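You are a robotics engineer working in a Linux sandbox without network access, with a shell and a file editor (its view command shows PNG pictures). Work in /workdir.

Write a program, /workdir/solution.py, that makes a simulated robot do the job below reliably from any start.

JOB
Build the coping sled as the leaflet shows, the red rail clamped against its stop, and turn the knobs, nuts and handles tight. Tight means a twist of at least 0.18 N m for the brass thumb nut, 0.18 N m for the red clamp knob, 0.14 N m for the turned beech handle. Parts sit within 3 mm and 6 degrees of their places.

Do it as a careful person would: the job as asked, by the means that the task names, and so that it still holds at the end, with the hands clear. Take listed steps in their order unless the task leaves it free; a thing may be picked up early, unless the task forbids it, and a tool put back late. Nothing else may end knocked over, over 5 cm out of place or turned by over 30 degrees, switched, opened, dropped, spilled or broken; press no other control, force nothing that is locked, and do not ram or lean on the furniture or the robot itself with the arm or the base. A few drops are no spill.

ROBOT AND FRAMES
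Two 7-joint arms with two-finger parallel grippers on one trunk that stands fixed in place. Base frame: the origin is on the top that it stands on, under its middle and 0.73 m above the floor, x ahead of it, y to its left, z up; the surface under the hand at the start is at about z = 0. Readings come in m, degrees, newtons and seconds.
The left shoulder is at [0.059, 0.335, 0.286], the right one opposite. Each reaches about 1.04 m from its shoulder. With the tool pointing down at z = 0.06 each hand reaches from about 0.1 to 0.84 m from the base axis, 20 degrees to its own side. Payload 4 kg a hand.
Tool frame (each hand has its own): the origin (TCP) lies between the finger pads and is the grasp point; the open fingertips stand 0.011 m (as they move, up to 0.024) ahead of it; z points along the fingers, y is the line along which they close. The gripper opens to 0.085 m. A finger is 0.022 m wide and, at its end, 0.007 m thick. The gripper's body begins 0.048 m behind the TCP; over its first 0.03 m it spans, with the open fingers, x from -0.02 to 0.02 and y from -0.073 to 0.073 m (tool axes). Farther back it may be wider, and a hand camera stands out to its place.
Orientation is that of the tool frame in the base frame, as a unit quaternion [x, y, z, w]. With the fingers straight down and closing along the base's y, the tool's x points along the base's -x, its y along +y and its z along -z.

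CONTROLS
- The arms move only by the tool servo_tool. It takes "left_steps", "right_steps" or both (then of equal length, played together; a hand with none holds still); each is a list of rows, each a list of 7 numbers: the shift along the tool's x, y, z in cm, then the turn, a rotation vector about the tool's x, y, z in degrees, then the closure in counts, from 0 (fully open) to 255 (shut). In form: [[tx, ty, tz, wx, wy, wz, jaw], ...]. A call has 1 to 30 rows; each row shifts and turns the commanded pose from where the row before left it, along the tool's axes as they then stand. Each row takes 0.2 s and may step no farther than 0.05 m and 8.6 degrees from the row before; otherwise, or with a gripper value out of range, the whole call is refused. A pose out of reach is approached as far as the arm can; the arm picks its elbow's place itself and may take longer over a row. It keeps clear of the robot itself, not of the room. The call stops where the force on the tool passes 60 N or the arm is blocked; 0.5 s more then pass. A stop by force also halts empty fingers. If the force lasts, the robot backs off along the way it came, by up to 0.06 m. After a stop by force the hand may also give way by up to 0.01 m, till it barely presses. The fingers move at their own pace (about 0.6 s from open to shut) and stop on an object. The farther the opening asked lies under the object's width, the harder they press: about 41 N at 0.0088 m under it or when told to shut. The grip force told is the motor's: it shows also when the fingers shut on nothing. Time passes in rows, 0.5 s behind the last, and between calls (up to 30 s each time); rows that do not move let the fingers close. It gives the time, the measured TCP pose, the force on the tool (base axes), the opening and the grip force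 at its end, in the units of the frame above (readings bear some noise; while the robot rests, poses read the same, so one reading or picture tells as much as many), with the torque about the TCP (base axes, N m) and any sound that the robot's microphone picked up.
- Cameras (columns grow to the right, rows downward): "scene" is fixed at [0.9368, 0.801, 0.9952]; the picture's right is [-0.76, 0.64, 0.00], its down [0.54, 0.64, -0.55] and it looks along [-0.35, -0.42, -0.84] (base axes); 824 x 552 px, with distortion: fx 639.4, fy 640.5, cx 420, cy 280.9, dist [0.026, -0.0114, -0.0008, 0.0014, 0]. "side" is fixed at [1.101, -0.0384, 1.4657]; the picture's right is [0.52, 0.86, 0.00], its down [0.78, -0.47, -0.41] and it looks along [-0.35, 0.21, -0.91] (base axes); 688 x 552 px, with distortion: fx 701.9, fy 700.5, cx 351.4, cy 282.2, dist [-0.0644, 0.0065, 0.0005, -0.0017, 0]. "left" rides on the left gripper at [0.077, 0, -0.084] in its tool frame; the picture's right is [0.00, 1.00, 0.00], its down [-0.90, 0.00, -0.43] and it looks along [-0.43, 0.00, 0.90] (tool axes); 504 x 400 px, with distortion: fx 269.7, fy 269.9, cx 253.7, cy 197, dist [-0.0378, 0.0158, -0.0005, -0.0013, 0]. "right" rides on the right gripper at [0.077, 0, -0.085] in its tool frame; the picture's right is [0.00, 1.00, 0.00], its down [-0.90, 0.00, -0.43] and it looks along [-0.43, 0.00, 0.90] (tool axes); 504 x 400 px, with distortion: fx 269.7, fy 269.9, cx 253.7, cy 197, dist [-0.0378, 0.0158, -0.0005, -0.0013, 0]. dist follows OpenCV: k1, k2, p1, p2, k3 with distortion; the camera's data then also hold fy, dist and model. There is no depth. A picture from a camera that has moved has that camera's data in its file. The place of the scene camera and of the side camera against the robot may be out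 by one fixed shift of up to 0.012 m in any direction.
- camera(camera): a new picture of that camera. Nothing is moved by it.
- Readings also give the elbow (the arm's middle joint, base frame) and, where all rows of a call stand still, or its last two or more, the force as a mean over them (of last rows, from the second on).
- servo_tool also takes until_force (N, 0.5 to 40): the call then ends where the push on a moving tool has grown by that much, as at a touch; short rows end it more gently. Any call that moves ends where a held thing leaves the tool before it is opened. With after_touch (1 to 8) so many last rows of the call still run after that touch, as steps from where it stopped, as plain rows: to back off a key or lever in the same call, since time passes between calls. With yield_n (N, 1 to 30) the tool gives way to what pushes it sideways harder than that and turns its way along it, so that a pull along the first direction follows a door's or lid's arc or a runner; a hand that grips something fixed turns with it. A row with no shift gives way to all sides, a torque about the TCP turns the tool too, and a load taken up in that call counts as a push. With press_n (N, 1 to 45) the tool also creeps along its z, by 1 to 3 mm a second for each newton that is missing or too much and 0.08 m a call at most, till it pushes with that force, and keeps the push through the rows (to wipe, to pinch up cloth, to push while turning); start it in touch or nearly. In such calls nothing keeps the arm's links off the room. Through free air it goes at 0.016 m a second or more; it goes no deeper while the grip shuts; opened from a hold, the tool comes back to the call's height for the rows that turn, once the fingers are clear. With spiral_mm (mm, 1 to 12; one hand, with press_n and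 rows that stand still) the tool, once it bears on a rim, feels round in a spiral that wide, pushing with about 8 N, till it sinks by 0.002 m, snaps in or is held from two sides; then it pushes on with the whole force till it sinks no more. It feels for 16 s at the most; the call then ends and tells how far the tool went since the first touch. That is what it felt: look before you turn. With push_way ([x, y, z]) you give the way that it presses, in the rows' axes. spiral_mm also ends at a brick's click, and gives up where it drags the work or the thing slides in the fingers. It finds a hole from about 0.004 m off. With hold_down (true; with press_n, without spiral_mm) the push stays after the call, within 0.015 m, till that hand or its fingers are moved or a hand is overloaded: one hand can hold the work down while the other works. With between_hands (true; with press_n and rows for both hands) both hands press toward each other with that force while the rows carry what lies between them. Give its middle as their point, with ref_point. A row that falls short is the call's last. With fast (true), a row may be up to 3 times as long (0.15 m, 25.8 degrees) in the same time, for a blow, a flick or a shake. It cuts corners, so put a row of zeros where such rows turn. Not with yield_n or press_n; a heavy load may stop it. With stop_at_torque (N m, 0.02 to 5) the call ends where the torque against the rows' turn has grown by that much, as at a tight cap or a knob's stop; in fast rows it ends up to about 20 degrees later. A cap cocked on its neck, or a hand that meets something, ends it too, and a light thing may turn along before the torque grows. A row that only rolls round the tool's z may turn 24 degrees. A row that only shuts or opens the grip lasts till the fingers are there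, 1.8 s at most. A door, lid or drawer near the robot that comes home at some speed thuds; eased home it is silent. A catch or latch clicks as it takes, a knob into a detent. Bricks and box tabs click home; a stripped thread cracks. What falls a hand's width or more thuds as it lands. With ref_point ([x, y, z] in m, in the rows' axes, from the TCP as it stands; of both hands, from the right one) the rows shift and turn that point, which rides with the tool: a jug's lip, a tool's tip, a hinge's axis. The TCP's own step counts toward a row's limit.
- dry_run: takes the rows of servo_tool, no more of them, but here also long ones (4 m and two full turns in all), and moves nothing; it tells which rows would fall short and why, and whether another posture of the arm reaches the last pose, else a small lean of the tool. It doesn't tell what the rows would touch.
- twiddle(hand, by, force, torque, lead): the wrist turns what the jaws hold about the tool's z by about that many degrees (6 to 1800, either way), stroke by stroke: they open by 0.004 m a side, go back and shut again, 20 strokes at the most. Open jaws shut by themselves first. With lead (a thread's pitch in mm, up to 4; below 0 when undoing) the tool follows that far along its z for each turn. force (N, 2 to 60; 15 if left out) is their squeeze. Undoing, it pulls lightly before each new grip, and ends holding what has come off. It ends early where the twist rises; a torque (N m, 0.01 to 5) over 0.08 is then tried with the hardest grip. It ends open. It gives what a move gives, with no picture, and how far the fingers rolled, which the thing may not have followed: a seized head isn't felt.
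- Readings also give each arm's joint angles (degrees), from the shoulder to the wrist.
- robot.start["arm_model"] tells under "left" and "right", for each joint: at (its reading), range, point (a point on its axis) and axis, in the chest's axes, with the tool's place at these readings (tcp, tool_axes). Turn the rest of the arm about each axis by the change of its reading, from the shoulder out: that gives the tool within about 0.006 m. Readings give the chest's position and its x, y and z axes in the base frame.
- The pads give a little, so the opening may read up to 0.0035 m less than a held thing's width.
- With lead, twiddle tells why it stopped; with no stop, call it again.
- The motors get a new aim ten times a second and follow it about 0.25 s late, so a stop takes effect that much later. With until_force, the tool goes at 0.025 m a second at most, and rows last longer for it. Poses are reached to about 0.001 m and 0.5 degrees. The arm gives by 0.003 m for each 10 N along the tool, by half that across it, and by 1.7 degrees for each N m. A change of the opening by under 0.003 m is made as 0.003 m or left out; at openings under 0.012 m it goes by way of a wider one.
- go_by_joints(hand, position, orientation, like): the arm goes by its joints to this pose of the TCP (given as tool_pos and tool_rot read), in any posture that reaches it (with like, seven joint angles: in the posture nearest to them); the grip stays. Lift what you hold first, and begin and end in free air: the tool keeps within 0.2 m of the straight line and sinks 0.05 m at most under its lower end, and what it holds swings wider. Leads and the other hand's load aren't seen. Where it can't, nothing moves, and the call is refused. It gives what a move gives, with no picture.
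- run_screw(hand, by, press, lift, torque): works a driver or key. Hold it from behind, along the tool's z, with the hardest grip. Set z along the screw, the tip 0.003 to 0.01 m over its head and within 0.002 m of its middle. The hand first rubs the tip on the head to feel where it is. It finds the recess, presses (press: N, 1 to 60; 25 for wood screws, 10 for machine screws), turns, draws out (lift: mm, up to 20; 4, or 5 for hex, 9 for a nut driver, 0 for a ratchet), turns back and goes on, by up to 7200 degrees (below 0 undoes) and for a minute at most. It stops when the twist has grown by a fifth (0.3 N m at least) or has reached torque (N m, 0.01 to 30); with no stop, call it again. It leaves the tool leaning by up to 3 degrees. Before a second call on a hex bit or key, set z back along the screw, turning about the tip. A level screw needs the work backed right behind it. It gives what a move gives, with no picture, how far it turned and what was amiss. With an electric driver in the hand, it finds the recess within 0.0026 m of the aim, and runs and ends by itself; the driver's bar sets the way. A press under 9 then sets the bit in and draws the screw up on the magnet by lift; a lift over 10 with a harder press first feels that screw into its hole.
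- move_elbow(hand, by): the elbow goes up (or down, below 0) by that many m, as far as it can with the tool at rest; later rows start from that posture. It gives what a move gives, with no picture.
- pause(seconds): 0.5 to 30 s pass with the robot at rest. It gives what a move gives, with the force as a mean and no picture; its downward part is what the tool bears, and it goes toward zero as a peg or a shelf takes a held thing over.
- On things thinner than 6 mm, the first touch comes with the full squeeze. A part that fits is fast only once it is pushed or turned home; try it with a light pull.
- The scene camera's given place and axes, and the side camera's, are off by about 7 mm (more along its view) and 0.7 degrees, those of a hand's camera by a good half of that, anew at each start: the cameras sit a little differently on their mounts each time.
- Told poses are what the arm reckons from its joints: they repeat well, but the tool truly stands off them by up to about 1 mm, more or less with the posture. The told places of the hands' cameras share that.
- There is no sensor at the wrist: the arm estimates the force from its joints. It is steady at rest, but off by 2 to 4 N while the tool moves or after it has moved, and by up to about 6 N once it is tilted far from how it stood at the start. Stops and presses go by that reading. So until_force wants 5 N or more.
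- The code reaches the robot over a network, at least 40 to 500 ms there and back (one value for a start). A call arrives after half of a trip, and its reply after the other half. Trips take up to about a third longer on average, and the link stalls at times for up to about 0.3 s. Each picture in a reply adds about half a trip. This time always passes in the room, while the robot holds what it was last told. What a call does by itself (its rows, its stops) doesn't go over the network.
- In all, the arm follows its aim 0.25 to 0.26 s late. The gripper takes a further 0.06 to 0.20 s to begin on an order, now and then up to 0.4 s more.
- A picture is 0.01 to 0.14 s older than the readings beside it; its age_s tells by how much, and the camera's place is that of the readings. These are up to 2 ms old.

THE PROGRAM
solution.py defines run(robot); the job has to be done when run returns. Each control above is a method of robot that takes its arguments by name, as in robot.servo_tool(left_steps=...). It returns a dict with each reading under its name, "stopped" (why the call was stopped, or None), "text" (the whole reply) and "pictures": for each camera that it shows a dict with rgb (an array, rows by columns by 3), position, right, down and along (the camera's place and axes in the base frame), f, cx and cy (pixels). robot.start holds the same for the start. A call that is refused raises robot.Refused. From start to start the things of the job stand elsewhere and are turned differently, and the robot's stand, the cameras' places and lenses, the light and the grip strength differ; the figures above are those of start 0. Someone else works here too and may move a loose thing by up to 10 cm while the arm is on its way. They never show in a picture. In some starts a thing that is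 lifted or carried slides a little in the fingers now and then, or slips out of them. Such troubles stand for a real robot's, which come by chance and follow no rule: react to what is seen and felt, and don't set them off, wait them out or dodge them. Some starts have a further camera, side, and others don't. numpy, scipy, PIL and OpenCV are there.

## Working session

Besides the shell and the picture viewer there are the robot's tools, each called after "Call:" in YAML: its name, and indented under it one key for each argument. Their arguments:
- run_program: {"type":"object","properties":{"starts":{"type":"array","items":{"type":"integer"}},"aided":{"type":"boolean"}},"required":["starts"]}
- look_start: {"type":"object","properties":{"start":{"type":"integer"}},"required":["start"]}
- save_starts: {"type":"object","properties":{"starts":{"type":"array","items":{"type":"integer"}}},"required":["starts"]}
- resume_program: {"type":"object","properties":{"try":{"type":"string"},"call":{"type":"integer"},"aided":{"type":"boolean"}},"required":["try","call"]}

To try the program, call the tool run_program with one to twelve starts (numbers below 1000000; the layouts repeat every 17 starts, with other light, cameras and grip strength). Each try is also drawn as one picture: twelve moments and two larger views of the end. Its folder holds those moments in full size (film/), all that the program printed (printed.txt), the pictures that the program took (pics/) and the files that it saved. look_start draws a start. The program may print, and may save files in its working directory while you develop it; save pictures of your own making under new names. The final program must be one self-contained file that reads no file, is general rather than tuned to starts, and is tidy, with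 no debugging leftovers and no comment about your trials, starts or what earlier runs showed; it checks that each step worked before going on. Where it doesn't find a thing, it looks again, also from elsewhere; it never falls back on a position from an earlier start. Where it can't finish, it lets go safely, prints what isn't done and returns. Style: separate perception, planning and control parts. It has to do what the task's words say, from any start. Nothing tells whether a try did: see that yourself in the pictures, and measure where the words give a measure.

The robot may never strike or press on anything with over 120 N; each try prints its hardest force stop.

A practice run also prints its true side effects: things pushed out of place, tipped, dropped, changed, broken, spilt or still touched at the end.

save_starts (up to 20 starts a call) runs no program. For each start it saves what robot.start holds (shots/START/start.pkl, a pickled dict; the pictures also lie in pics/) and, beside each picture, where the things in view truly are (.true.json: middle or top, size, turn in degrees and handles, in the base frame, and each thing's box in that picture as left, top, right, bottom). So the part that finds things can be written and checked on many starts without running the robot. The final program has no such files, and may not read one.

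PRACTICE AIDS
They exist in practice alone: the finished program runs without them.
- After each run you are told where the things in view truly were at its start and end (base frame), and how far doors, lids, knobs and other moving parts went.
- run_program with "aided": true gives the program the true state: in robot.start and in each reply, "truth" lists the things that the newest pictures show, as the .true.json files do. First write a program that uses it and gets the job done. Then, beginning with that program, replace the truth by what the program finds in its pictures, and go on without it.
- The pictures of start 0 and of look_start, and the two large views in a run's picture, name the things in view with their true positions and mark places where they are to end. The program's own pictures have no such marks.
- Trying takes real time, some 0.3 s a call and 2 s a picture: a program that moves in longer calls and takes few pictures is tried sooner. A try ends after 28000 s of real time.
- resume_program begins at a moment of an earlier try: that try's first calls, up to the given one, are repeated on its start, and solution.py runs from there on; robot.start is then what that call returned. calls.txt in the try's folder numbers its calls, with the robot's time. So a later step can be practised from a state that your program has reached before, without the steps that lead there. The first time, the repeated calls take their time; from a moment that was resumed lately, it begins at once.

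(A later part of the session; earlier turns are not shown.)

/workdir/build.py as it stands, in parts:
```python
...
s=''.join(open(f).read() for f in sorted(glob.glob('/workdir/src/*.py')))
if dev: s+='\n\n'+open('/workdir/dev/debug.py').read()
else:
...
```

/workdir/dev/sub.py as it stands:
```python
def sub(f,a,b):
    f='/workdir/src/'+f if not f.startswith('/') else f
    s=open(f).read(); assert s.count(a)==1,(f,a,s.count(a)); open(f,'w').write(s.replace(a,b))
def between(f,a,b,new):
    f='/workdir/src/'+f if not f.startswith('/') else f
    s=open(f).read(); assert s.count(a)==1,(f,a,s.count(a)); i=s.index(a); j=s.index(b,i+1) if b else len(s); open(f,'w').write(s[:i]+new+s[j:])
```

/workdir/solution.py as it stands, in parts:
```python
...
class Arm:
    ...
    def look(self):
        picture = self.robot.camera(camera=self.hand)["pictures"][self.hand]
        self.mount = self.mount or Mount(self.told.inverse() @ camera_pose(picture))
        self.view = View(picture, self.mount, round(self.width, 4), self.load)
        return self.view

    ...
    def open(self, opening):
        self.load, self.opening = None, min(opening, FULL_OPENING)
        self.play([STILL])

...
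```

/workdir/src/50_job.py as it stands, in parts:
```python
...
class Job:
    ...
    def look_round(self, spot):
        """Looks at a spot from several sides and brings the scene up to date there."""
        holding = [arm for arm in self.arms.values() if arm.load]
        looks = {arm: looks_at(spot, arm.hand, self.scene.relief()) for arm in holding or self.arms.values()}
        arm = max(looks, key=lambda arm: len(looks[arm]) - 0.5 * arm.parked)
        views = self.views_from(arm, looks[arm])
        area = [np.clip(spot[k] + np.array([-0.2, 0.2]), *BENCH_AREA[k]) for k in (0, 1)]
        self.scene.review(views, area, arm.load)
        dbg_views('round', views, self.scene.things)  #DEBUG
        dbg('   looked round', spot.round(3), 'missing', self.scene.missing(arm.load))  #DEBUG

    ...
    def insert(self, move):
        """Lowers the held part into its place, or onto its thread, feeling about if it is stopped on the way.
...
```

```bash
cd /workdir; cat src/30_routes.py src/32_grips.py src/34_plans.py
```

```text
# ======================================================================================================================
# Planning
# ======================================================================================================================

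SHOULDERS = {"left": np.array([0.06, 0.33, 0.286]), "right": np.array([0.06, -0.33, 0.286])}
UPPER_ARM, FOREARM, WRIST = 0.4208, 0.3143, 0.3095
ROLL_LIMIT = 155  # degrees that the last joint may be planned to turn either way
ROW_SHIFT, ROW_TURN = 0.045, 8.3  # the longest step of a row
CARRY_HEIGHT = 0.095  # over every part that stands on a mat


class Posture:
    """How an arm stands, elbow up, for a tool pose or an array of them."""

    def __init__(self, hand, tool):
        self.shoulder, self.tool, self.wrist = SHOULDERS[hand], tool, tool.t - WRIST * tool.axis
        self.reach = np.linalg.norm(self.wrist - self.shoulder, axis=-1)
        along = unit(self.wrist - self.shoulder)
        side = unit(np.cross(UP, along))
        cosine = (UPPER_ARM ** 2 + self.reach ** 2 - FOREARM ** 2) / (2 * UPPER_ARM * self.reach)
        cosine = cosine.clip(-1, 1)[..., None]
        self.elbow = self.shoulder + UPPER_ARM * (cosine * along + np.sqrt(1 - cosine ** 2) * np.cross(along, side))
        forearm = unit(self.wrist - self.elbow)
        hinge = unit(np.cross(forearm, tool.axis))
        self.twist = signed_angle(side, hinge, forearm)
        self.bend = angle_between(forearm, tool.axis)
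        self.roll = signed_angle(hinge, tool.R[..., 1] * -1, tool.axis)

    def strain(self, roll=None):
        """0 for an easy posture, 1 at the limit of reach or of a joint."""
        roll = self.roll if roll is None else roll
        return np.max([(self.reach - 0.67) / 0.053, (0.34 - self.reach) / 0.08, (25 - self.bend) / 13,
                       (self.bend - 97) / 15, (np.abs(self.twist) - 70) / 50,
                       (np.abs(roll) - ROLL_LIMIT + 40) / 40], axis=0).clip(0)

    def lift(self, relief):
        """How far the arm's links have to rise to clear the things."""
        joints = (self.tool.t - 0.25 * self.tool.axis, self.wrist, self.elbow, self.shoulder)
        points = np.concatenate([np.linspace(a, b, 8, axis=-2) for a, b in zip(joints, joints[1:])], axis=-2)
        return (relief.ball_height(points, 7) - points[..., 2]).max(-1)


def sweep(start, end, full_turns=0, shift=ROW_SHIFT):
    """Poses a row apart along a straight line, the tool's axis swinging the shortest way while it rolls."""
    tipped = swing(start.axis, end.axis)
    tip = Rotation.from_matrix(tipped).as_rotvec()
    roll = np.radians(heading((tipped @ start.R).T @ end.R[:, 0]) + 360 * full_turns)
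    rows = max(np.linalg.norm(end.t - start.t) / shift, np.degrees(np.hypot(np.linalg.norm(tip), roll)) / ROW_TURN)
    shares = np.linspace(0, 1, int(rows) + 2)[1:, None]
    return Pose(Rotation.from_rotvec(shares * tip).as_matrix() @ start.R @
                Rotation.from_rotvec(shares * roll * UP).as_matrix(), start.t + shares * (end.t - start.t))


def path_strain(hand, path, roll):
    posture = Posture(hand, path)
    return posture.strain(np.unwrap(np.r_[roll, posture.roll], period=360)[1:]).max()


def route(hand, start, end, roll):
    """The easiest way between two tool poses for an arm whose last joint stands at roll: straight, or by way of an
    upright pose."""
    middle = (start.t + end.t) / 2
    upright = pointing_down(middle, heading(middle - SHOULDERS[hand]))
    paths = [sweep(start, end, turns) for turns in (0, -1, 1)]
    paths += [stacked([sweep(start, upright, first), sweep(upright, end, second)])
              for first, second in itertools.product((0, -1, 1), repeat=2)]
    return min(paths, key=lambda path: max(path_strain(hand, path, roll), 0.8) + 0.005 * len(path.t))


def clear_heights(hand, path, relief, load):
    """How high the TCP has to be at each pose for the hand, the arm and the load to pass over everything."""
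    points = np.vstack([group[::3] for group, _ in hand_points(0.06)] + ([load.pose(load.shape.skin)] if load else []))
    points = points @ path.R.swapaxes(-1, -2) + path.t[:, None]
    lift = np.max([relief.lift(points, 25, 0.012), CARRY_HEIGHT - points[..., 2].min(-1),
                   Posture(hand, path).lift(relief)], axis=0)
    return path.t[:, 2] + lift


def raised(pose, height):
    """The pose, lifted to this height if it is lower."""
    return pose.shifted(np.maximum(height - pose.t[..., 2], 0)[..., None] * UP)


def flight(hand, start, end, roll, relief, load):
    """Poses from over the start to over the end, as low as is clear of everything."""
    start, end = raised(start, 0.11), raised(end, 0.11)
    path = stacked([start, route(hand, start, end, roll)])
    return raised(path, ndimage.maximum_filter1d(clear_heights(hand, path, relief, load), 3))


MOST_TILT, MOST_SLOPE = 63, 24  # degrees: of the fingers from upright, of the line between them from level
MOST_CROSSING = 0.65  # how far a hand may go from its shoulder toward the other arm's side
TAKE_ROOM = ((0.008, 4, 0.0), (0.005, 2, 0.3), (0.003, 1, 0.9))  # gap beside each pad, margin round it (mm), cost
LEAVE_ROOM = ((0.004, 4, 0.0), (0.003, 2, 0.3), (0.002, 1, 0.9))


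@dataclass
class Goal:
    """Where a part may be set down: any of these poses, each at its cost."""
    poses: Pose
    drop: float = 0.0
    costs: np.ndarray = 0.0
    place: Place = None  # none for a rest on the way
    base: Pose = None  # where the sled's base stood when the poses were worked out

    @property
    def screwed(self):
        return bool(self.place and self.place.pitch)


@dataclass
class Move:
    """One taking and setting down of a part."""
    cost: float
    hand: str
    part: Thing
    start: Pose  # the part's pose
    grip: Pose  # the tool's pose in the part's frame
    width: float
    take_gap: float
    goal: Goal
    end: Pose
    leave_gap: float
    drop: float


def alike(kind, pose):
    """The poses in which a part fills the same space as in this one."""
    if kind.lobes == 24 and 5 < pose.tilt < 175:
        pose = pose.turned(UP, signed_angle(pose.R[:, 0], np.cross(UP, pose.axis), pose.axis))
    ends = [pose, pose.turned(EAST, 180)] if kind.either_way_up else [pose]
    return stacked([end.turned(UP, 360 * k / kind.lobes) for end in ends for k in range(kind.lobes)])


def width_across(kind, across):
    return round(np.ptp(kind.shape.corners[:, across]), 4)


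@functools.lru_cache(None)
def grips(name, across, lean):
    """Ways to pinch a part across one of its axes with the fingers leaning so far: its width there, and the tool's
    poses in the part's frame with their costs."""
    frame, width = swing(NORTH, np.eye(3)[across]), width_across(KINDS[name], across)
    corners = KINDS[name].shape.corners @ frame
    sides = [corners[side * corners[:, 1] > width / 2 - 0.0004] for side in (-1, 1)]
    left, _, low = np.max([side.min(0) for side in sides], axis=0)
    right, _, high = np.min([side.max(0) for side in sides], axis=0)
    face = np.array(list(itertools.product(np.linspace(left, right, int((right - left) / 0.003) + 1), [0],
                                           np.linspace(low, high, 12))))
    step, count = (0.006, min(int(right / 0.006), 9)) if right > 0.015 else (0.0025, 5)
    tips = np.array(list(itertools.product(step * np.arange(-count, count + 1), [0],
                                           np.arange(max(low - 0.009, high - 0.03), high + 0.008, 0.00125))))
    R = turn(NORTH, lean) @ turn(EAST, 180)
    sideways, _, ahead = np.moveaxis((face - tips[:, None]) @ R, -1, 0)
    covered = (np.min([PAD[0] / 2 - np.abs(sideways), -ahead, ahead + PAD[2]], axis=0) / 0.002).clip(0, 1) + 1e-9
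    hold = covered.mean(1) * (high - low) * max((right - left) / PAD[0], 1)
    ideal = min(high - low, 0.014)
    aside, depth, middle = ((covered * value).sum(1) / covered.sum(1) for value in (sideways, -ahead, face[:, 0]))
    costs = 1.5 * (1 - hold / ideal).clip(0) + 20 * np.abs(aside) + 8 * depth + 150 * middle ** 2
    firm = hold > max(0.35 * ideal, 0.002)
    places = (tips[firm] - fingertip(width) * R[:, 2]) @ frame.T
    return width, Pose(np.tile(frame @ R, (len(places), 1, 1)), places), costs[firm]


def needed_lift(relief, tools, width, margin):
    """For tool poses that differ by small shifts: how far each has to rise for the hand to clear the things."""
    lift = np.full(len(tools.t), -1.0)
    low, high = tools.t.min(0), tools.t.max(0)
    spread = 30 * int(np.ceil(((high - low)[:2].max() / 2 / MM + 10) / 30))
    for points, more in hand_points(round(width, 4)):
        points, gap = points @ tools.R[0].T, (1 + more) * MM
        points = points[relief.height(points + (low + high) / 2, spread) + gap > points[:, 2] + low[2]]
        if len(points):
            lift = np.maximum(lift, relief.lift(tools.t[:, None] + points, margin + more, gap))
    return lift


def arm_costs(hand, tools, relief, tilt_weight, roll_room=0):
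    """What it costs an arm to stand at each tool pose and to hover over it; infinite where it can't."""
    low, high = Posture(hand, tools), Posture(hand, raised(tools, 0.15))
    strain = np.max([low.strain(), high.strain(), low.strain(np.abs(low.roll) + roll_room)], axis=0)
    tilt, slope = 180 - tools.tilt, np.abs(90 - angle_between(tools.R[..., 1], UP))
    costs = strain ** 2 + tilt_weight * (tilt / 45) ** 2 + (slope / 25) ** 2 + np.abs(low.roll) / 1500
    own_side = np.all([(spot[..., 1] - SHOULDERS[hand][1]) * np.sign(-SHOULDERS[hand][1]) < MOST_CROSSING
                       for spot in (tools.t, low.wrist)], axis=0)
    possible = own_side & (strain < 1) & (tilt < MOST_TILT) & (slope < MOST_SLOPE) & (low.lift(relief) < 0)
    return np.where(possible, costs, np.inf)


def best_ends(poses, pose_costs, tools, costs, width, reliefs, rooms, drop):
    """For each grip (a tool pose in the part's frame, with its cost so far): the cheapest of the part's poses in
    which the hand has room, as its cost, its index, the gap to open by and the height to let go at."""
    best = np.full((4, len(costs)), np.inf)
    shut_relief, open_relief = reliefs
    for index in np.argsort(pose_costs):
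        for gap, margin, room_cost in rooms:
            cost = costs + pose_costs[index] + room_cost
            tried = np.flatnonzero((cost < best[0]) & (cost < best[0].min() + 1.2))
            if len(tried) and width + 2 * gap <= FULL_OPENING + 0.001:
                placed = poses[index] @ tools[tried]
                lift = np.maximum(needed_lift(shut_relief, placed, width, margin),
                                  needed_lift(open_relief, placed, width + 2 * gap, margin)).clip(0)
                cost = np.where(lift <= drop, cost[tried] + 60 * lift, np.inf)
                better = cost < best[0, tried]
                best[:, tried[better]] = np.array(np.broadcast_arrays(cost, index, gap, lift))[:, better]
    return best


def best_move(thing, goal, around, with_it, limit=np.inf):
    """The cheapest way under the limit to take a part and set it at a goal, given the relief without and with it."""
    kind, starts, options = thing.kind, alike(thing.kind, thing.pose), []
    axes = [across for across in range(kind.lobes == 24, 3) if width_across(kind, across) < FULL_OPENING - 0.006]
    for across, lean in itertools.product(axes, [0] if goal.screwed else range(-180, 180, 15)):
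        width, tools, costs = grips(thing.name, across, lean)
        costs = costs + 1.5 * (across == 2)
        if goal.screwed:
            on_axis = (np.hypot(*tools.t[:, :2].T) < 1e-6) & (across == 1)
            tools, costs = tools[on_axis], costs[on_axis]
        for hand in SHOULDERS if len(costs) else ():
            typical = tools[costs.argmin()]
            taking = arm_costs(hand, starts @ typical, with_it, 0.6)
            setting = arm_costs(hand, goal.poses @ typical, around, 1.0, 100 * goal.screwed) + goal.costs
            options.append((costs.min() + taking.min() + setting.min(), hand, width, tools, costs, taking, setting))
    found = None
    for least, hand, width, tools, costs, taking, setting in sorted(options, key=lambda option: option[0]):
        if least >= limit:
            break
        take = best_ends(starts, taking, tools, costs, width, (around, with_it), TAKE_ROOM, 0)
        leave = best_ends(goal.poses, setting, tools, take[0], width, (around, around), LEAVE_ROOM, goal.drop)
        for k in np.argsort(leave[0])[:20]:
            if leave[0, k] < limit:
                start, end = starts[int(take[1, k])], goal.poses[int(leave[1, k])]
                if np.isfinite(arm_costs(hand, stacked([start, end]) @ tools[k], around, 0)).all():
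                    limit = leave[0, k]
                    found = Move(limit, hand, thing, start, tools[k], width, take[2, k], goal, end, *leave[2:, k])
    return found


def place_goal(place, base):
    kind = KINDS[place.name]
    count = 24 if kind.form == "round" else 2
    poses = stacked([(base.pose @ place.pose).turned(UP, 360 * k / count) for k in range(count)])
    return Goal(poses, place.drop * MM, place=place, base=base.pose)


def free_spots(thing, scene, relief, away):
    """A few flat, roomy spots within both the mats' span and the left arm's reach, and their costs."""
    mats = np.vstack([mat.corners for mat in scene.mats])
    xs = np.arange(mats[:, 0].min() + 0.03, mats[:, 0].max() - 0.05, 0.008)
    ys = np.arange(mats[:, 1].min(), mats[:, 1].max() + 0.06, 0.008)
    spots = np.array(list(itertools.product(xs, ys, [0.0])))
    spots[:, 2] = relief.height(spots)
    distance = np.linalg.norm(spots - thing.pose.t, axis=1)
    costs = sum(8 * (relief.height(spots, margin) - spots[:, 2]).clip(0, 0.03) for margin in (30, 45, 60, 90))
    costs = costs + 1.5 * distance + 3 * (0.5 - spots[:, 0]).clip(0) + 8 * (spots[:, 0] - 0.62).clip(0)
    costs += 30 * (np.linalg.norm((spots - SHOULDERS["left"])[:, :2], axis=1) - 0.64).clip(0)
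    usable = (spots[:, 2] < (MAT_TOP + 0.5) * MM) & (distance > away)
    return spots[usable], costs[usable]


def rest_goal(thing, tilt, scene, relief, away=0.0):
    """Poses in which a part can be set down at a tilt on free ground, to be taken anew."""
    kind = thing.kind
    spins = (0, 90, 180, 270) if 0 < tilt < 180 else (0,)
    turns = [turn(UP, yaw) @ turn(NORTH, tilt) @ turn(UP, spin) for yaw in range(0, 360, 30) for spin in spins]
    spots, spot_costs = free_spots(thing, scene, relief, away)
    footprint = np.vstack([kind.shape.skin, kind.shape.skin + 0.008 * unit(kind.shape.skin)])
    poses, costs, chosen = [], [], []
    for k in np.argsort(spot_costs):
        if len(chosen) < 4 and all(np.linalg.norm(spots[k] - other) > 0.04 for other in chosen):
            level = [R for R in turns if np.ptp(relief.height(spots[k] + footprint @ R.T)) < 0.0005]
            chosen += [spots[k]] * (len(level) > len(turns) / 4)
            poses += [Pose(R, spots[k] - UP * (kind.shape.corners @ R[2]).min()) for R in level]
            costs += [spot_costs[k]] * len(level)
    poses = stacked(poses)
    if tilt == 0:
        return Goal(poses, 0.001, np.array(costs))
    from_top = Pose([turn(UP, heading(axis)) @ turn(NORTH, 225) for axis in poses.axis], poses.t)
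    return Goal(poses, 0.011, costs + 2 * arm_costs("left", from_top, relief, 0))


def plan_for(thing, place, scene, limit):
    """The next move that brings a part toward its place: straight there, or to a rest from which that is easier."""
    around, with_it, kind = scene.relief(thing), scene.relief(), thing.kind
    found = None
    if not place.pitch or thing.pose.tilt < 8:
        found = best_move(thing, place_goal(place, scene.base), around, with_it, limit)
    rests = [(0, 1.5)] if thing.name != "peg" else []
    rests += [(tilt, 6.0) for tilt in {kind.lying, 90} if kind.form == "round"]
    for tilt, still_to_do in rests:
        still_to_do += thing.rests * (abs(thing.pose.tilt - tilt) < 35)
        limit = found.cost if found else limit
        if still_to_do + 0.5 < limit:
            goal = rest_goal(thing, tilt, scene, around)
            found = best_move(thing, replace(goal, costs=goal.costs + still_to_do), around, with_it, limit) or found
    return found


def plan_hold(part, place, scene):
    """The move that takes hold of a part on its thread, to screw it on from there."""
    goal = Goal(alike(part.kind, part.pose), place=place, base=scene.base.pose)
    move = best_move(part, goal, scene.relief(part), scene.relief())
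    return move and replace(move, start=move.end)


def plan_clearing(parts, scene):
    """The move that takes the nearest thing that can be taken away from around some parts."""
    def gap(thing):
        return min(part.distance(thing.pose(thing.shape.skin)).min() for part in parts)

    for thing in sorted((thing for thing in scene.loose if thing not in parts), key=gap):
        if gap(thing) < 0.05 and thing.rests < 3:
            around = scene.relief(thing)
            for tilt in (0, thing.kind.lying) if thing.name != "peg" else (thing.kind.lying,):
                move = best_move(thing, rest_goal(thing, tilt, scene, around, 0.1), around, scene.relief())
                if move:
                    return move
    return None


def plan(place, scene):
    """The best next move toward filling a place, if there is any."""
    parts, found = [part for part in scene.loose if part.name == place.name], None
    for part in parts:
        found = plan_for(part, place, scene, found.cost if found else np.inf) or found
    return found or parts and plan_clearing(parts, scene)


def looks_at(spot, hand, relief):
    """Upright tool poses from which a hand's camera sees a spot from different sides, well off anything tall."""
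    looks = []
    for yaw, aside in ((90, 0.04), (0, 0.01), (-90, 0.04), (180, -0.03)):
        over = np.r_[np.clip(spot[0], 0.28, 0.66), spot[1], 0.17] + turn(UP, yaw) @ (aside, 0, 0)
        poses = stacked([pointing_down(over + x * EAST, yaw) for x in sorted(np.arange(-0.1, 0.2, 0.02), key=abs)])
        free = (arm_costs(hand, poses, relief, 0) < 1) & (relief.height(poses.t, 170) < 0.15)
        looks += [poses[k] for k in np.flatnonzero(free)[:1]]
    return looks
```

```bash
cd /workdir; cat src/40_arm.py src/26_scene.py
```

```text
# ======================================================================================================================
# Control
# ======================================================================================================================

SQUEEZE = 0.012  # how far under a part's width the jaws are told to close
LEAN = 0.0045  # so much of the arm's give presses with some 9 N, which keeps the loose base from turning along
SEATED, TIGHT = 0.3, 0.5  # N m: the rise that stops a stroke, and a twist beyond any doubt
DOUBT = 0.1  # N m: how far one reading of the twist is commonly off
STILL = np.zeros(6)


def along(shift):
    return np.array([0, 0, shift, 0, 0, 0])


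def rolling(degrees, shift=0.0):
    """Steps that roll the tool about its axis while it advances."""
    count = max(int(np.ceil(abs(degrees) / 23.9)), 1)
    return [np.array([0, 0, shift, 0, 0, degrees]) / count] * count


class Mishap(Exception):
    """Something isn't as the plan took it to be; the spot tells where to look."""

    def __init__(self, what, spot):
        super().__init__(what)
        self.spot = spot


class Arm:
    """One arm with its hand and its camera. Its poses are given in the frame that the scene is known in."""

    def __init__(self, robot, hand):
        self.robot, self.hand, self.reply = robot, hand, robot.start
        self.mount = None
        self.correction = Pose()  # from the pose that the arm tells to where its last picture showed it to be
        self.opening = FULL_OPENING
        self.load = None  # the part that it holds, with its pose in the tool's frame
        self.parked = False
        self.view = None  # its latest

    def reading(self, name):
        return np.array(self.reply[f"{self.hand}_{name}"], float)

    @property
    def told(self):
        return Pose(Rotation.from_quat(self.reading("tool_rot")).as_matrix(), self.reading("tool_pos"))

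    @property
    def pose(self):
        return self.correction @ self.told

    @property
    def width(self):
        return float(self.reading("width"))

    @property
    def roll(self):
        return self.reading("joint angles")[6] * (1 if self.hand == "left" else -1)

    @property
    def twist(self):
        """The torque against turning a part in, while the tool points down."""
        return self.reading("torque")[2]

    def look(self):
        picture = self.robot.camera(camera=self.hand)["pictures"][self.hand]
        self.mount = self.mount or Mount(self.told.inverse() @ camera_pose(picture))
        self.view = View(picture, self.mount, round(self.width, 4), self.load)
        return self.view

    def stand_by(self, view):
        """Takes over where a view that was just fitted shows the tool to be."""
        self.correction = view.tool @ self.told.inverse()

    def play(self, steps, openings=None, **options):
        """Plays steps (shift in metres, turn in degrees), each with its opening; tells whether they were stopped."""
        jaws = 255 * (1 - np.array(openings or [self.opening] * len(steps)) / FULL_OPENING)
        sums = np.cumsum([STILL, *steps], axis=0) * np.repeat([100, 1], 3)  # rounded as sums, so that nothing adds up
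        rows = [[*step.tolist(), int(np.clip(round(jaw), 0, 255))]
                for step, jaw in zip(np.diff(sums.round(2), axis=0), jaws)]
        for first in range(0, len(rows), 30):
            self.reply = self.robot.servo_tool(**{f"{self.hand}_steps": rows[first:first + 30]}, **options)
            if self.load and self.width < self.opening + SQUEEZE / 3:
                name, self.load, self.opening = self.load.name, None, self.width + 0.008
                raise Mishap(f"the {name} slipped out", self.pose.t)
            if self.reply["stopped"]:
                return True
        return False

    def follow(self, path, **options):
        """Goes through the poses, a row or more to each, and comes to rest."""
        steps, here = [], self.pose
        for k in range(len(path.t)):
            leg = sweep(here, path[k], shift=0.049)
            for j in range(len(leg.t)):
                step, here = here.inverse() @ leg[j], leg[j]
                steps.append(np.r_[step.t, Rotation.from_matrix(step.R).as_rotvec(degrees=True)])
        return self.play(steps + [STILL], **options)

    def glide(self, target):
        return self.follow(sweep(self.pose, target, shift=0.03))

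    def settle(self, target, within=0.0003):
        """Moves to a pose close by and corrects what the joints' friction leaves."""
        for _ in range(3):
            miss = target.step_from(self.pose)
            if np.linalg.norm(miss[3:]) < within and np.linalg.norm(miss[:3]) < 8 * within:
                break
            self.glide(target)

    def feel(self, target, force, gently=False):
        """Goes straight down to a pose unless something is in the way; gives the height that is left."""
        for _ in range(3):
            before, start = self.reading("contact_force"), self.pose
            path = sweep(start, target, shift=0.002 if gently else 0.005 if start.t[2] - target.t[2] < 0.13 else 0.01)
            stopped = self.follow(path, until_force=force)
            moved = np.linalg.norm(self.pose.t - start.t)
            if not stopped or moved < 0.001 or np.linalg.norm(self.reading("contact_force") - before) > force / 2:
                break
        return self.pose.t[2] - target.t[2]

    def open(self, opening):
        self.load, self.opening = None, min(opening, FULL_OPENING)
        self.play([STILL])

    def shut_on(self, width):
        """Grips; tells whether something of this width is between the pads."""
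        self.opening = max(width - SQUEEZE, 0)
        self.play([STILL] * 2)
        return -0.004 < self.width - width < 0.0028

    def lift_elbow(self, within=0.12):
        """Brings the elbow back over the arm after rolls have swung it aside."""
        if np.linalg.norm(self.reading("elbow") - Posture(self.hand, self.pose).elbow) > within:
            with contextlib.suppress(self.robot.Refused):
                self.reply = self.robot.move_elbow(hand=self.hand, by=0.3)

    def stroke(self, degrees, pitch):
        """Leans on the held part and rolls it along its thread; tells whether a rising torque stopped that."""
        return self.play([along(LEAN), *rolling(degrees, pitch * degrees / 360)], stop_at_torque=SEATED)

    def regrip(self, rise, degrees, width):
        """Lets go of a part on its thread, rolls back and grips it again."""
        steps = [along(-rise), STILL, *rolling(-degrees), STILL, STILL]
        self.play(steps, [width + 0.012] * (len(steps) - 1) + [self.opening])

    def tighten(self, idle):
        """Leans on the held part and turns it on in small steps. Gives how many signs of a tight part it met: two
        for a twist beyond doubt, one for many small ones as where the pads slip. Idle is the twist without a load."""
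        self.play([along(LEAN)])
        evidence = 0.0
        twists = []  #DEBUG
        for _ in range(12):
            self.play(rolling(4))
            evidence += self.twist - idle - DOUBT
            twists.append(self.twist - idle)  #DEBUG
            if self.twist - idle > TIGHT or not -7 * DOUBT < evidence < 14 * DOUBT:
                break
        dbg('   twists', np.round(twists, 2), 'idle', round(idle, 2), 'ev', round(evidence, 2), self.reading("contact_force"))  #DEBUG
        return 2 if self.twist - idle > TIGHT else int(evidence > 5 * DOUBT)


BEYOND = Thing("the rest of the bench", Shape().add_block((100, 850), (-600, -380), (0, 60))
               .add_block((100, 400), (-600, -560), (0, 280)), Pose())


TELLING = 25  # outline points that a view has to show of the sled to tell where it is


class Scene:
    """What is known of the things on the bench."""

    def __init__(self):
        self.things = []
        self.rng = np.random.default_rng(0)

    def named(self, *names):
        return [thing for thing in self.things if thing.name in names]

    def besides(self, thing):
        return [other for other in self.things if other is not thing]

    @property
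    def base(self):
        return self.named("base")[0]

    @property
    def mats(self):
        return self.named("pin mat", "block mat")

    @property
    def boards(self):
        return self.named("base") + self.mats

    @property
    def loose(self):
        return [thing for thing in self.things if thing.kind.form != "board" and not thing.place]

    @property
    def built(self):
        return [thing for thing in self.things if thing.place]

    @property
    def open_places(self):
        return [place for place in LEAFLET if all(thing.place is not place for thing in self.things)]

    @property
    def unsecured(self):
        """The parts that are built in but that nothing holds yet."""
        clamped = all(bar.place for bar in self.named("bar"))
        return [part for part in self.named("backer", "rail", "peg") if part.place and not clamped]

    def on_base(self, thing):
        return self.base.pose.inverse() @ thing.pose

    def part_at(self, place):
        """A part that lies in this place, or sits on its thread, and isn't yet taken as built in."""
        parts = [(part, self.on_base(part)) for part in self.loose if part.name == place.name]
        return next((part for part, pose in parts if place.seats(pose) or place.threads(pose)), None)

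    def missing(self, load=None):
        held = [load.name] if load else []
        counts = {name: kind.count - len(self.named(name)) - held.count(name) for name, kind in KINDS.items()}
        return {name: count for name, count in counts.items() if count > 0}

    def relief(self, without=None):
        return Relief(self.besides(without) + [BEYOND])

    def ground(self):
        """What a loose thing may lie on."""
        return Relief(self.boards + [t for t in self.things if t.place and t.kind.form == "block"], True)

    def learn(self, views):
        """Calibrates the cameras on the first views of the bench and finds everything in them.
        Tells whether the base and the mats were there."""
        mounts = list({id(view.mount): view.mount for view in views}.values())
        for mount in mounts:
            own = [view for view in views if view.mount is mount]
            align_with_fingers(own[:6])
            mount.cast = colour_cast(own)
        for reaches in ((6, 5, 4, 3, 2), (3, 2)):
            self.things = find_boards(views, KIT_AREA, self.rng)
            adjust(views, {board: on_bench(board.pose) for board in self.things}, self.things, reaches, mounts)
        if len(self.boards) < 3:
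            return False
        self.things.append(find_leaflet(views, self.things, self.rng))
        self.search(views, KIT_AREA)
        priors = {board: on_bench(board.pose) for board in self.boards}
        adjust(views, priors | {part: near(part.pose, 10, 0.02) for part in self.loose}, self.things, (2, 1.5), mounts)
        self.settle(self.loose)
        return True

    def search(self, views, area, load=None):
        """Looks in the views for the parts that are missing: first for plain cases, then also on top of others."""
        for thorough in (False, True):
            for name, count in self.missing(load).items():
                if KINDS[name].form != "board":
                    known = self.things + [view.load for view in views if view.load]
                    grounds = [self.ground(), Relief(self.things)] if thorough else [self.ground()]
                    self.things += find_all(name, count, views, known, grounds, area, self.rng, thorough)

    def settle(self, parts):
        """Sets parts that were seen to stand all but upright, on the ground or on a thread, exactly so."""
        ground = self.ground()
        for part in parts:
            upright = UP * np.sign(part.pose.axis[2])
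            within = 4 if part.kind.form == "round" and part.name != "peg" else 1.5
            if angle_between(part.pose.axis, upright) < within:
                part.pose = Pose(swing(part.pose.axis, upright) @ part.pose.R, part.pose.t)
                above = part.corners[:, 2].min() - ground.height(part.pose.t)
                if abs(above) < 0.0015:
                    part.pose = part.pose.shifted(-above * UP)
        for place in self.open_places[:1]:
            part = self.part_at(place)
            if place.pitch and part in parts:
                part.pose = self.base.pose @ place.upright(self.on_base(part), part.pose.t[2])

    def move_base(self, pose):
        self.base.pose = pose
        for thing in self.things:
            if thing.on_base:
                thing.pose = pose @ thing.on_base

    def find_sled(self, views, reach):
        """The base with all that is built in as one thing, close to where it was or else anywhere within reach;
        and the other things."""
        shape, members = Shape(), [self.base] + self.built
        for thing in members:
            shape.include(thing.shape, self.on_base(thing), 5 if thing.place else 1)
        sled, others = replace(self.base, shape=shape), [thing for thing in self.things if thing not in members]
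        found = fit(sled, views, others, on_bench(sled.pose, 2, 0.004), (9, 6, 4, 3, 2))
        judge(found, views, others)
        if found.exposed < TELLING:
            return found.at(sled.pose), others
        if found.score < 0.55:
            far = find_level(sled, (reach, reach), 30, views, others, self.rng)
            found = far if far.exposed > TELLING and far.score > max(found.score + 0.15, 0.45) else found
        return found, others

    def follow(self, views, reach, part=None, prior=resting):
        """Follows the sled and a part in new views, and finds where the arm truly stood for each.
        Tells whether both show where they are now thought to be."""
        sled, others = self.find_sled(views, reach)
        self.move_base(sled.pose)
        priors = {mat: on_bench(mat.pose, 0.1, 0.0003) for mat in self.mats} | {sled: on_bench(sled.pose, 1, 0.002)}
        if part:
            priors[part], part.on_base = prior(part), None
            part.pose = fit(part, views, neighbours(part, self.things), priors[part], (7, 5, 3)).pose
        adjust(views, priors, [sled] + others, (3, 2, 2, 1.5))
        self.move_base(sled.pose)
        self.base.score, self.base.exposed = sled.score, sled.exposed  #DEBUG
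        if part:
            judge(part, views, neighbours(part, self.things))
        return (sled.exposed < TELLING or sled.margin > 0) and (not part or part.margin > 0)

    def seen_again(self, part, views, least=2):
        """A part fitted anew to the views that show it well, if there are enough of them."""
        others = neighbours(part, self.things)
        showing = [view for view in best_views(views, part, 5) if shown_share(part, view, others) > 0.5]
        if len(showing) < least:
            return None
        seen = fit(part, showing, others, near(part.pose, (1, 1, 10) if part.place else 10, 0.01))
        judge(seen, showing, others)
        return seen

    def backer_miss(self, place, view):
        """How far a view shows the backer's hole for a peg to stand aside of the base's hole, if it does."""
        seen = place.name == "peg" and self.seen_again(self.named("backer")[0], [view], 1)
        if not seen or seen.score < 0.6:
            return None
        misses = seen.pose(np.outer((-21, 21), NORTH) * MM) - self.base.pose(place.pose.t)
        return min(misses * (1, 1, 0), key=np.linalg.norm)

    def out_of_place(self, parts, views, least=2):
        """Those of the built-in parts that the views show to have left their places."""
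        sights = [(part, self.seen_again(part, views, least)) for part in parts]
        return [part for part, seen in sights
                if seen and (seen.margin < -0.1 or not part.place.seats(self.on_base(seen)))]

    def seek_on_stud(self, place, views):
        """Looks for a missing part at its place, at any height on the way down."""
        kind, seat = KINDS[place.name], self.base.pose @ place.pose
        trials, yaws = [], (0, 20, 40) if kind.lobes == 6 else (0,)
        for height, yaw in itertools.product(np.arange(0, place.travel + 1, 4), yaws):
            guess = Thing(place.name, kind.shape, seat.turned(UP, yaw).shifted(height * MM * UP))
            self.things.append(guess)
            trials.append(self.seen_again(guess, views))
            self.things.pop()
        found = [part for part in trials if part and part.score > 0.44 and
                 not any(overlaps(part, other) for other in self.loose)]
        self.things += sorted(found, key=lambda part: -part.score)[:1]

    def review(self, views, area, load=None):
        """Checks all that new views show, and looks in the area for whatever is no longer where it was."""
        self.follow(views, 0.12)
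        for part in self.out_of_place(self.unsecured, views):
            part.place = part.on_base = None
        doubtful = []
        for part in self.loose:
            in_area = all(low - 0.02 < at < high + 0.02 for at, (low, high) in zip(part.pose.t, area))
            seen = in_area and self.seen_again(part, views)
            if seen and seen.score < part.kind.clear_score - 0.05:
                self.things.remove(part)
                doubtful += [part] * int(seen.margin > 0)
            elif seen:
                part.pose, part.score, part.on_base = seen.pose, seen.score, None
        for place in self.open_places[:1]:
            if place.name in self.missing(load):
                self.seek_on_stud(place, views)
        self.search(views, area, load)
        for part in doubtful:
            if part.name in self.missing(load) and not any(overlaps(part, other) for other in self.loose):
                self.things.append(part)
        self.settle([part for part in self.loose if not part.on_base])
```

```bash
cd /workdir; python3 - <<'E'
import sys; sys.path.insert(0,'/workdir/dev')
from sub import *
sub('50_job.py','''        arm = max(looks, key=lambda arm: len(looks[arm]) - 0.5 * arm.parked)
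''','''        worth = {arm: sum(1 - 3 * np.linalg.norm((look.t - spot)[:2]) for look in looks[arm]) for arm in looks}
        arm = max(looks, key=lambda arm: worth[arm] - 0.4 * arm.parked)
''')
E
python3 build.py dev; python3 -c "import ast;ast.parse(open('solution.py').read())"; grep -n "look_round(" src/50_job.py | head -20; grep -n "Mishap(" src/*.py; cat src/14_kit.py
```

```text
2443 lines
72:    def look_round(self, spot):
148:            self.look_round(move.end.t)
168:            self.look_round(self.scene.base.pose.t)
240:            self.look_round(part.pose.t)
291:                self.look_round(mishap.spot)
src/40_arm.py:24:class Mishap(Exception):
src/40_arm.py:88:                raise Mishap(f"the {name} slipped out", self.pose.t)
src/50_job.py:108:            raise Mishap(f"the {part.name} or the base isn't where it was", planned.t)
src/50_job.py:115:            raise Mishap(f"something is in the way of the {part.name}", part.pose.t)
src/50_job.py:120:            raise Mishap(f"the {part.name} isn't gripped", part.pose.t)

BASE_TOP, MAT_TOP = 12.0, 8.5  # mm
CLAMP_STUDS = [(side * 38.5, -20) for side in (-1, 1)]
DOWELS = [(side * 38.5, -62) for side in (-1, 1)]
VISOR_STUDS = [(side * 115, 66) for side in (-1, 1)]
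HANDLE_STUDS = [(side * 115, -48) for side in (-1, 1)]
PEG_HOLES = [(38.5, 22), (38.5, 64)]
MAT_PINS = {16.5: [(120, -95), (60, -95), (120, 25), (60, 25), (115, 92), (35, 92), (-110, 25), (-110, 92)],
            20.5: [(120, -35), (60, -35), (0, -35), (-60, -35)]}  # by the height of their tops


def base_shape():
    shape = Shape().box((289.6, 179.6, BASE_TOP), (0, 0, BASE_TOP / 2)).box((31.8, 9.8, 10), (0, -82, 17))
    for places, radius, top in ((CLAMP_STUDS, 3.5, 56), (DOWELS, 3.5, 21.5), (VISOR_STUDS, 2.8, 74),
                                (HANDLE_STUDS, 3.3, 24)):
        for at in places:
            shape.lathe([(BASE_TOP, radius), (top - 1, radius), (top, radius - 0.6)], at, rims=(1,))
    for at in PEG_HOLES:
        shape.hole(4.0, BASE_TOP, 1, at)
    return shape


def pin_mat_shape():
    shape = Shape().box((309.6, 249.6, MAT_TOP), (0, 0, MAT_TOP / 2))
    for top, places in MAT_PINS.items():
        for at in places:
            shape.cylinder(2.3, MAT_TOP, top, at, rims=(1,))
    return shape


def block_mat_shape():
    shape = Shape().box((309.6, 249.6, MAT_TOP), (0, 0, MAT_TOP / 2))
    for y in (50, 100):
        shape.box((22, 22, 32), (-110, y, MAT_TOP + 16)).hole(4.1, MAT_TOP + 32, 1, (-110, y))
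    for x in (-60, 60):
        shape.add_block((x - 5, x + 5), (-122, -68), (MAT_TOP, 18.5))
    return shape


def leaflet_shape():
    """A card that leans back from its foot, with the room behind it and the frames of its lowest pictures."""
    face, across, up = axes = turn(NORTH, -30).T
    shape = Shape().box((3, 420, 297), up * 153 - face * 1.5, axes)
    shape.add_solid([(x, y, z) for y in (-208, 208) for x, z in ((-3, 0), (-151, 0), (-151, 256))])
    frames = [((y, 12), (y, 100)) for y in (-121, -41, 80)] + [((y, 15), (y, 83)) for y in (85, 195)]
    frames += [((-201, 100), (201, 100)), ((85, 15), (195, 15)), ((85, 83), (195, 83))]
    for start, end in np.array(frames) @ (across, up):
        shape.add_creases(np.linspace(start, end, 16), unit(end - start), face, face, 50, 50)
    return shape


def block_shape(size, hole_radius=0.0, hole_y=0.0):
    shape = Shape(spacing=4.0).box(size)
    for side in (-1, 1) if hole_radius else ():
        shape.bore(hole_radius, size[2], (0, side * hole_y))
    return shape


def ring_shape(radius, height, hole_radius):
    return Shape().cylinder(radius, -height / 2, height / 2).bore(hole_radius, height)


def knob_shape():
    shape = Shape(coloured=4).star(18.2, 2.65, 0.4, 13.1)
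    return shape.cylinder(10.9, -13.1, 0.4, rims=(-1,)).hole(4.3, -13.1, -1)


def nut_shape():
    return Shape(coloured=2).cylinder(13.1, -3, 8).cylinder(7.5, -8, -3, rims=(-1,)).bore(2.7, 16)


def peg_shape():
    shape = Shape().cylinder(7.7, 9.2, 21.5).cylinder(3.7, -19.5, 9.2, rims=(-1,))
    return shape.lathe([(-21.5, 2.6), (-19.5, 3.7)], rims=())


def handle_shape():
    shape = Shape(coloured=2).lathe([(-14.4, 10.1), (6.4, 15.8), (26, 16), (31.3, 14.8), (37.6, 7.7)], rims=(1,))
    return shape.lathe([(-37.6, 14.7), (-14.4, 10.1)], rims=(-1,)).hole(4.4, -37.6, -1)


@dataclass
class Kind:
    """A sort of thing. Blocks are long along y, round things stand along z."""
    shape: Shape
    colour: str
    form: str  # "round", "block", or "board" for what stands level on the bench and isn't picked up
    count: int = 1
    either_way_up: bool = False
    clear_score: float = 0.62  # a find that scores this much needs no second opinion
    lying: float = 90  # the tilt at which it comes to rest when it falls over
    lobes: int = 24  # how many turns about z leave it the same
    least_score: float = 0.36  # if it scores less where it should be, it is not there

    def __post_init__(self):
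        if self.form == "block":
            self.either_way_up, self.lobes = True, 2

    @property
    def height(self):
        return np.ptp(self.shape.corners[:, 2])


KINDS = {
    "base": Kind(base_shape(), "blue", "board"),
    "pin mat": Kind(pin_mat_shape(), "mat", "board"),
    "block mat": Kind(block_mat_shape(), "mat", "board"),
    "leaflet": Kind(leaflet_shape(), "paper", "board"),
    "visor": Kind(block_shape((47.7, 280, 7.7), 3.4, 115), "amber", "block"),
    "rail": Kind(block_shape((36.1, 166, 21.4)), "orange", "block"),
    "fence": Kind(block_shape((39.9, 76, 11.6), 4.0, 21), "walnut", "block", 2),
    "backer": Kind(block_shape((36.1, 76, 21.6), 4.0, 21), "pine", "block"),
    "bar": Kind(block_shape((26, 115.2, 11.5), 4.1, 38.5), "metal", "block"),
    "knob": Kind(knob_shape(), "red", "round", 2, clear_score=0.52, lying=58, lobes=6),
    "handle": Kind(handle_shape(), "beech", "round", 2, clear_score=0.55, lying=88),
    "nut": Kind(nut_shape(), "brass", "round", 2, lying=44),
    "peg": Kind(peg_shape(), "yellow", "round", 2, clear_score=0.55, lying=82),
    "collar": Kind(ring_shape(10, 9.8, 4.5), "black", "round", 2, True),
    "washer": Kind(ring_shape(10, 4.8, 3.8), "white", "round", 2, True),
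    "pillar": Kind(ring_shape(9, 40, 3.4), "metal", "round", 2, True, 0.55, least_score=0.29),
}


@dataclass(eq=False)
class Place:
    """Where a part belongs, in the frame of the sled's base and in millimetres."""
    name: str
    at: tuple  # the part's middle
    height: float
    travel: float  # from where it first meets its studs, holes or neighbours down to its seat
    drop: float = 0  # how far it may be left to slide down by itself
    yaw: float = 0
    pitch: float = 0  # of its thread
    turns: float = 0  # that take it down its thread
    slide: float = 0  # it is lowered so far short of its stop, along the base's y, and then pushed up to it

    @property
    def pose(self):
        return Pose(turn(UP, self.yaw), np.r_[self.at, self.height] * MM)

    def upright(self, on_base, height):
        """A pose near this one that stands upright over the place, at a height."""
        return Pose(swing(on_base.axis, UP) @ on_base.R, np.r_[self.pose.t[:2], height])

    def misses(self, on_base):
        """How far a pose lies aside of the place and above it (mm), and by how many degrees it is turned."""
        kind, offset = KINDS[self.name], self.pose.local(on_base.t) / MM
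        tilt = min(on_base.tilt, 180 - on_base.tilt) if kind.either_way_up else on_base.tilt
        yaw = wrap(2 * (heading(on_base.R[:, 1]) - heading(self.pose.R[:, 1]))) / 2 if kind.form == "block" else 0
        return np.hypot(*offset[:2]), offset[2], np.hypot(tilt, yaw)

    def seats(self, on_base):
        aside, above, turned = self.misses(on_base)
        return np.hypot(aside, above) < 2.4 and turned < (2.5 if KINDS[self.name].form == "block" else 5)

    def threads(self, on_base):
        """Whether a part in this pose sits on the place's threaded stud, at any height."""
        aside, above, turned = self.misses(on_base)
        return self.pitch and aside < 5 and -3 < above < self.travel + 2 and turned < 10


LEAFLET = [
    *(Place("fence", (x, -41), 18.6, travel=43.4, drop=3) for x, _ in CLAMP_STUDS),
    Place("backer", (38.5, 43), 23.6, travel=0),
    Place("rail", (0, 6), 23.6, travel=12, slide=2),
    *(Place("peg", at, 25.9, travel=30.2, drop=13) for at in PEG_HOLES),
    *(Place("collar", at, 29.6, travel=31.4, drop=14) for at in CLAMP_STUDS),
    Place("bar", (0, -20), 40.6, travel=21.4, drop=3, yaw=90),
    *(Place("knob", at, 59.7, travel=9.4, pitch=1.25, turns=6) for at in CLAMP_STUDS),
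    *(Place("pillar", at, 32.6, travel=61.4, drop=14) for at in VISOR_STUDS),
    Place("visor", (0, 66), 56.6, travel=21.4, drop=3, yaw=90),
    *(Place("washer", at, 63.1, travel=13.4, drop=9) for at in VISOR_STUDS),
    *(Place("nut", at, 73.6, travel=8.4, pitch=1.0, turns=6) for at in VISOR_STUDS),
    *(Place("handle", at, 50.2, travel=11.4, pitch=1.25, turns=3) for at in HANDLE_STUDS),
]
```

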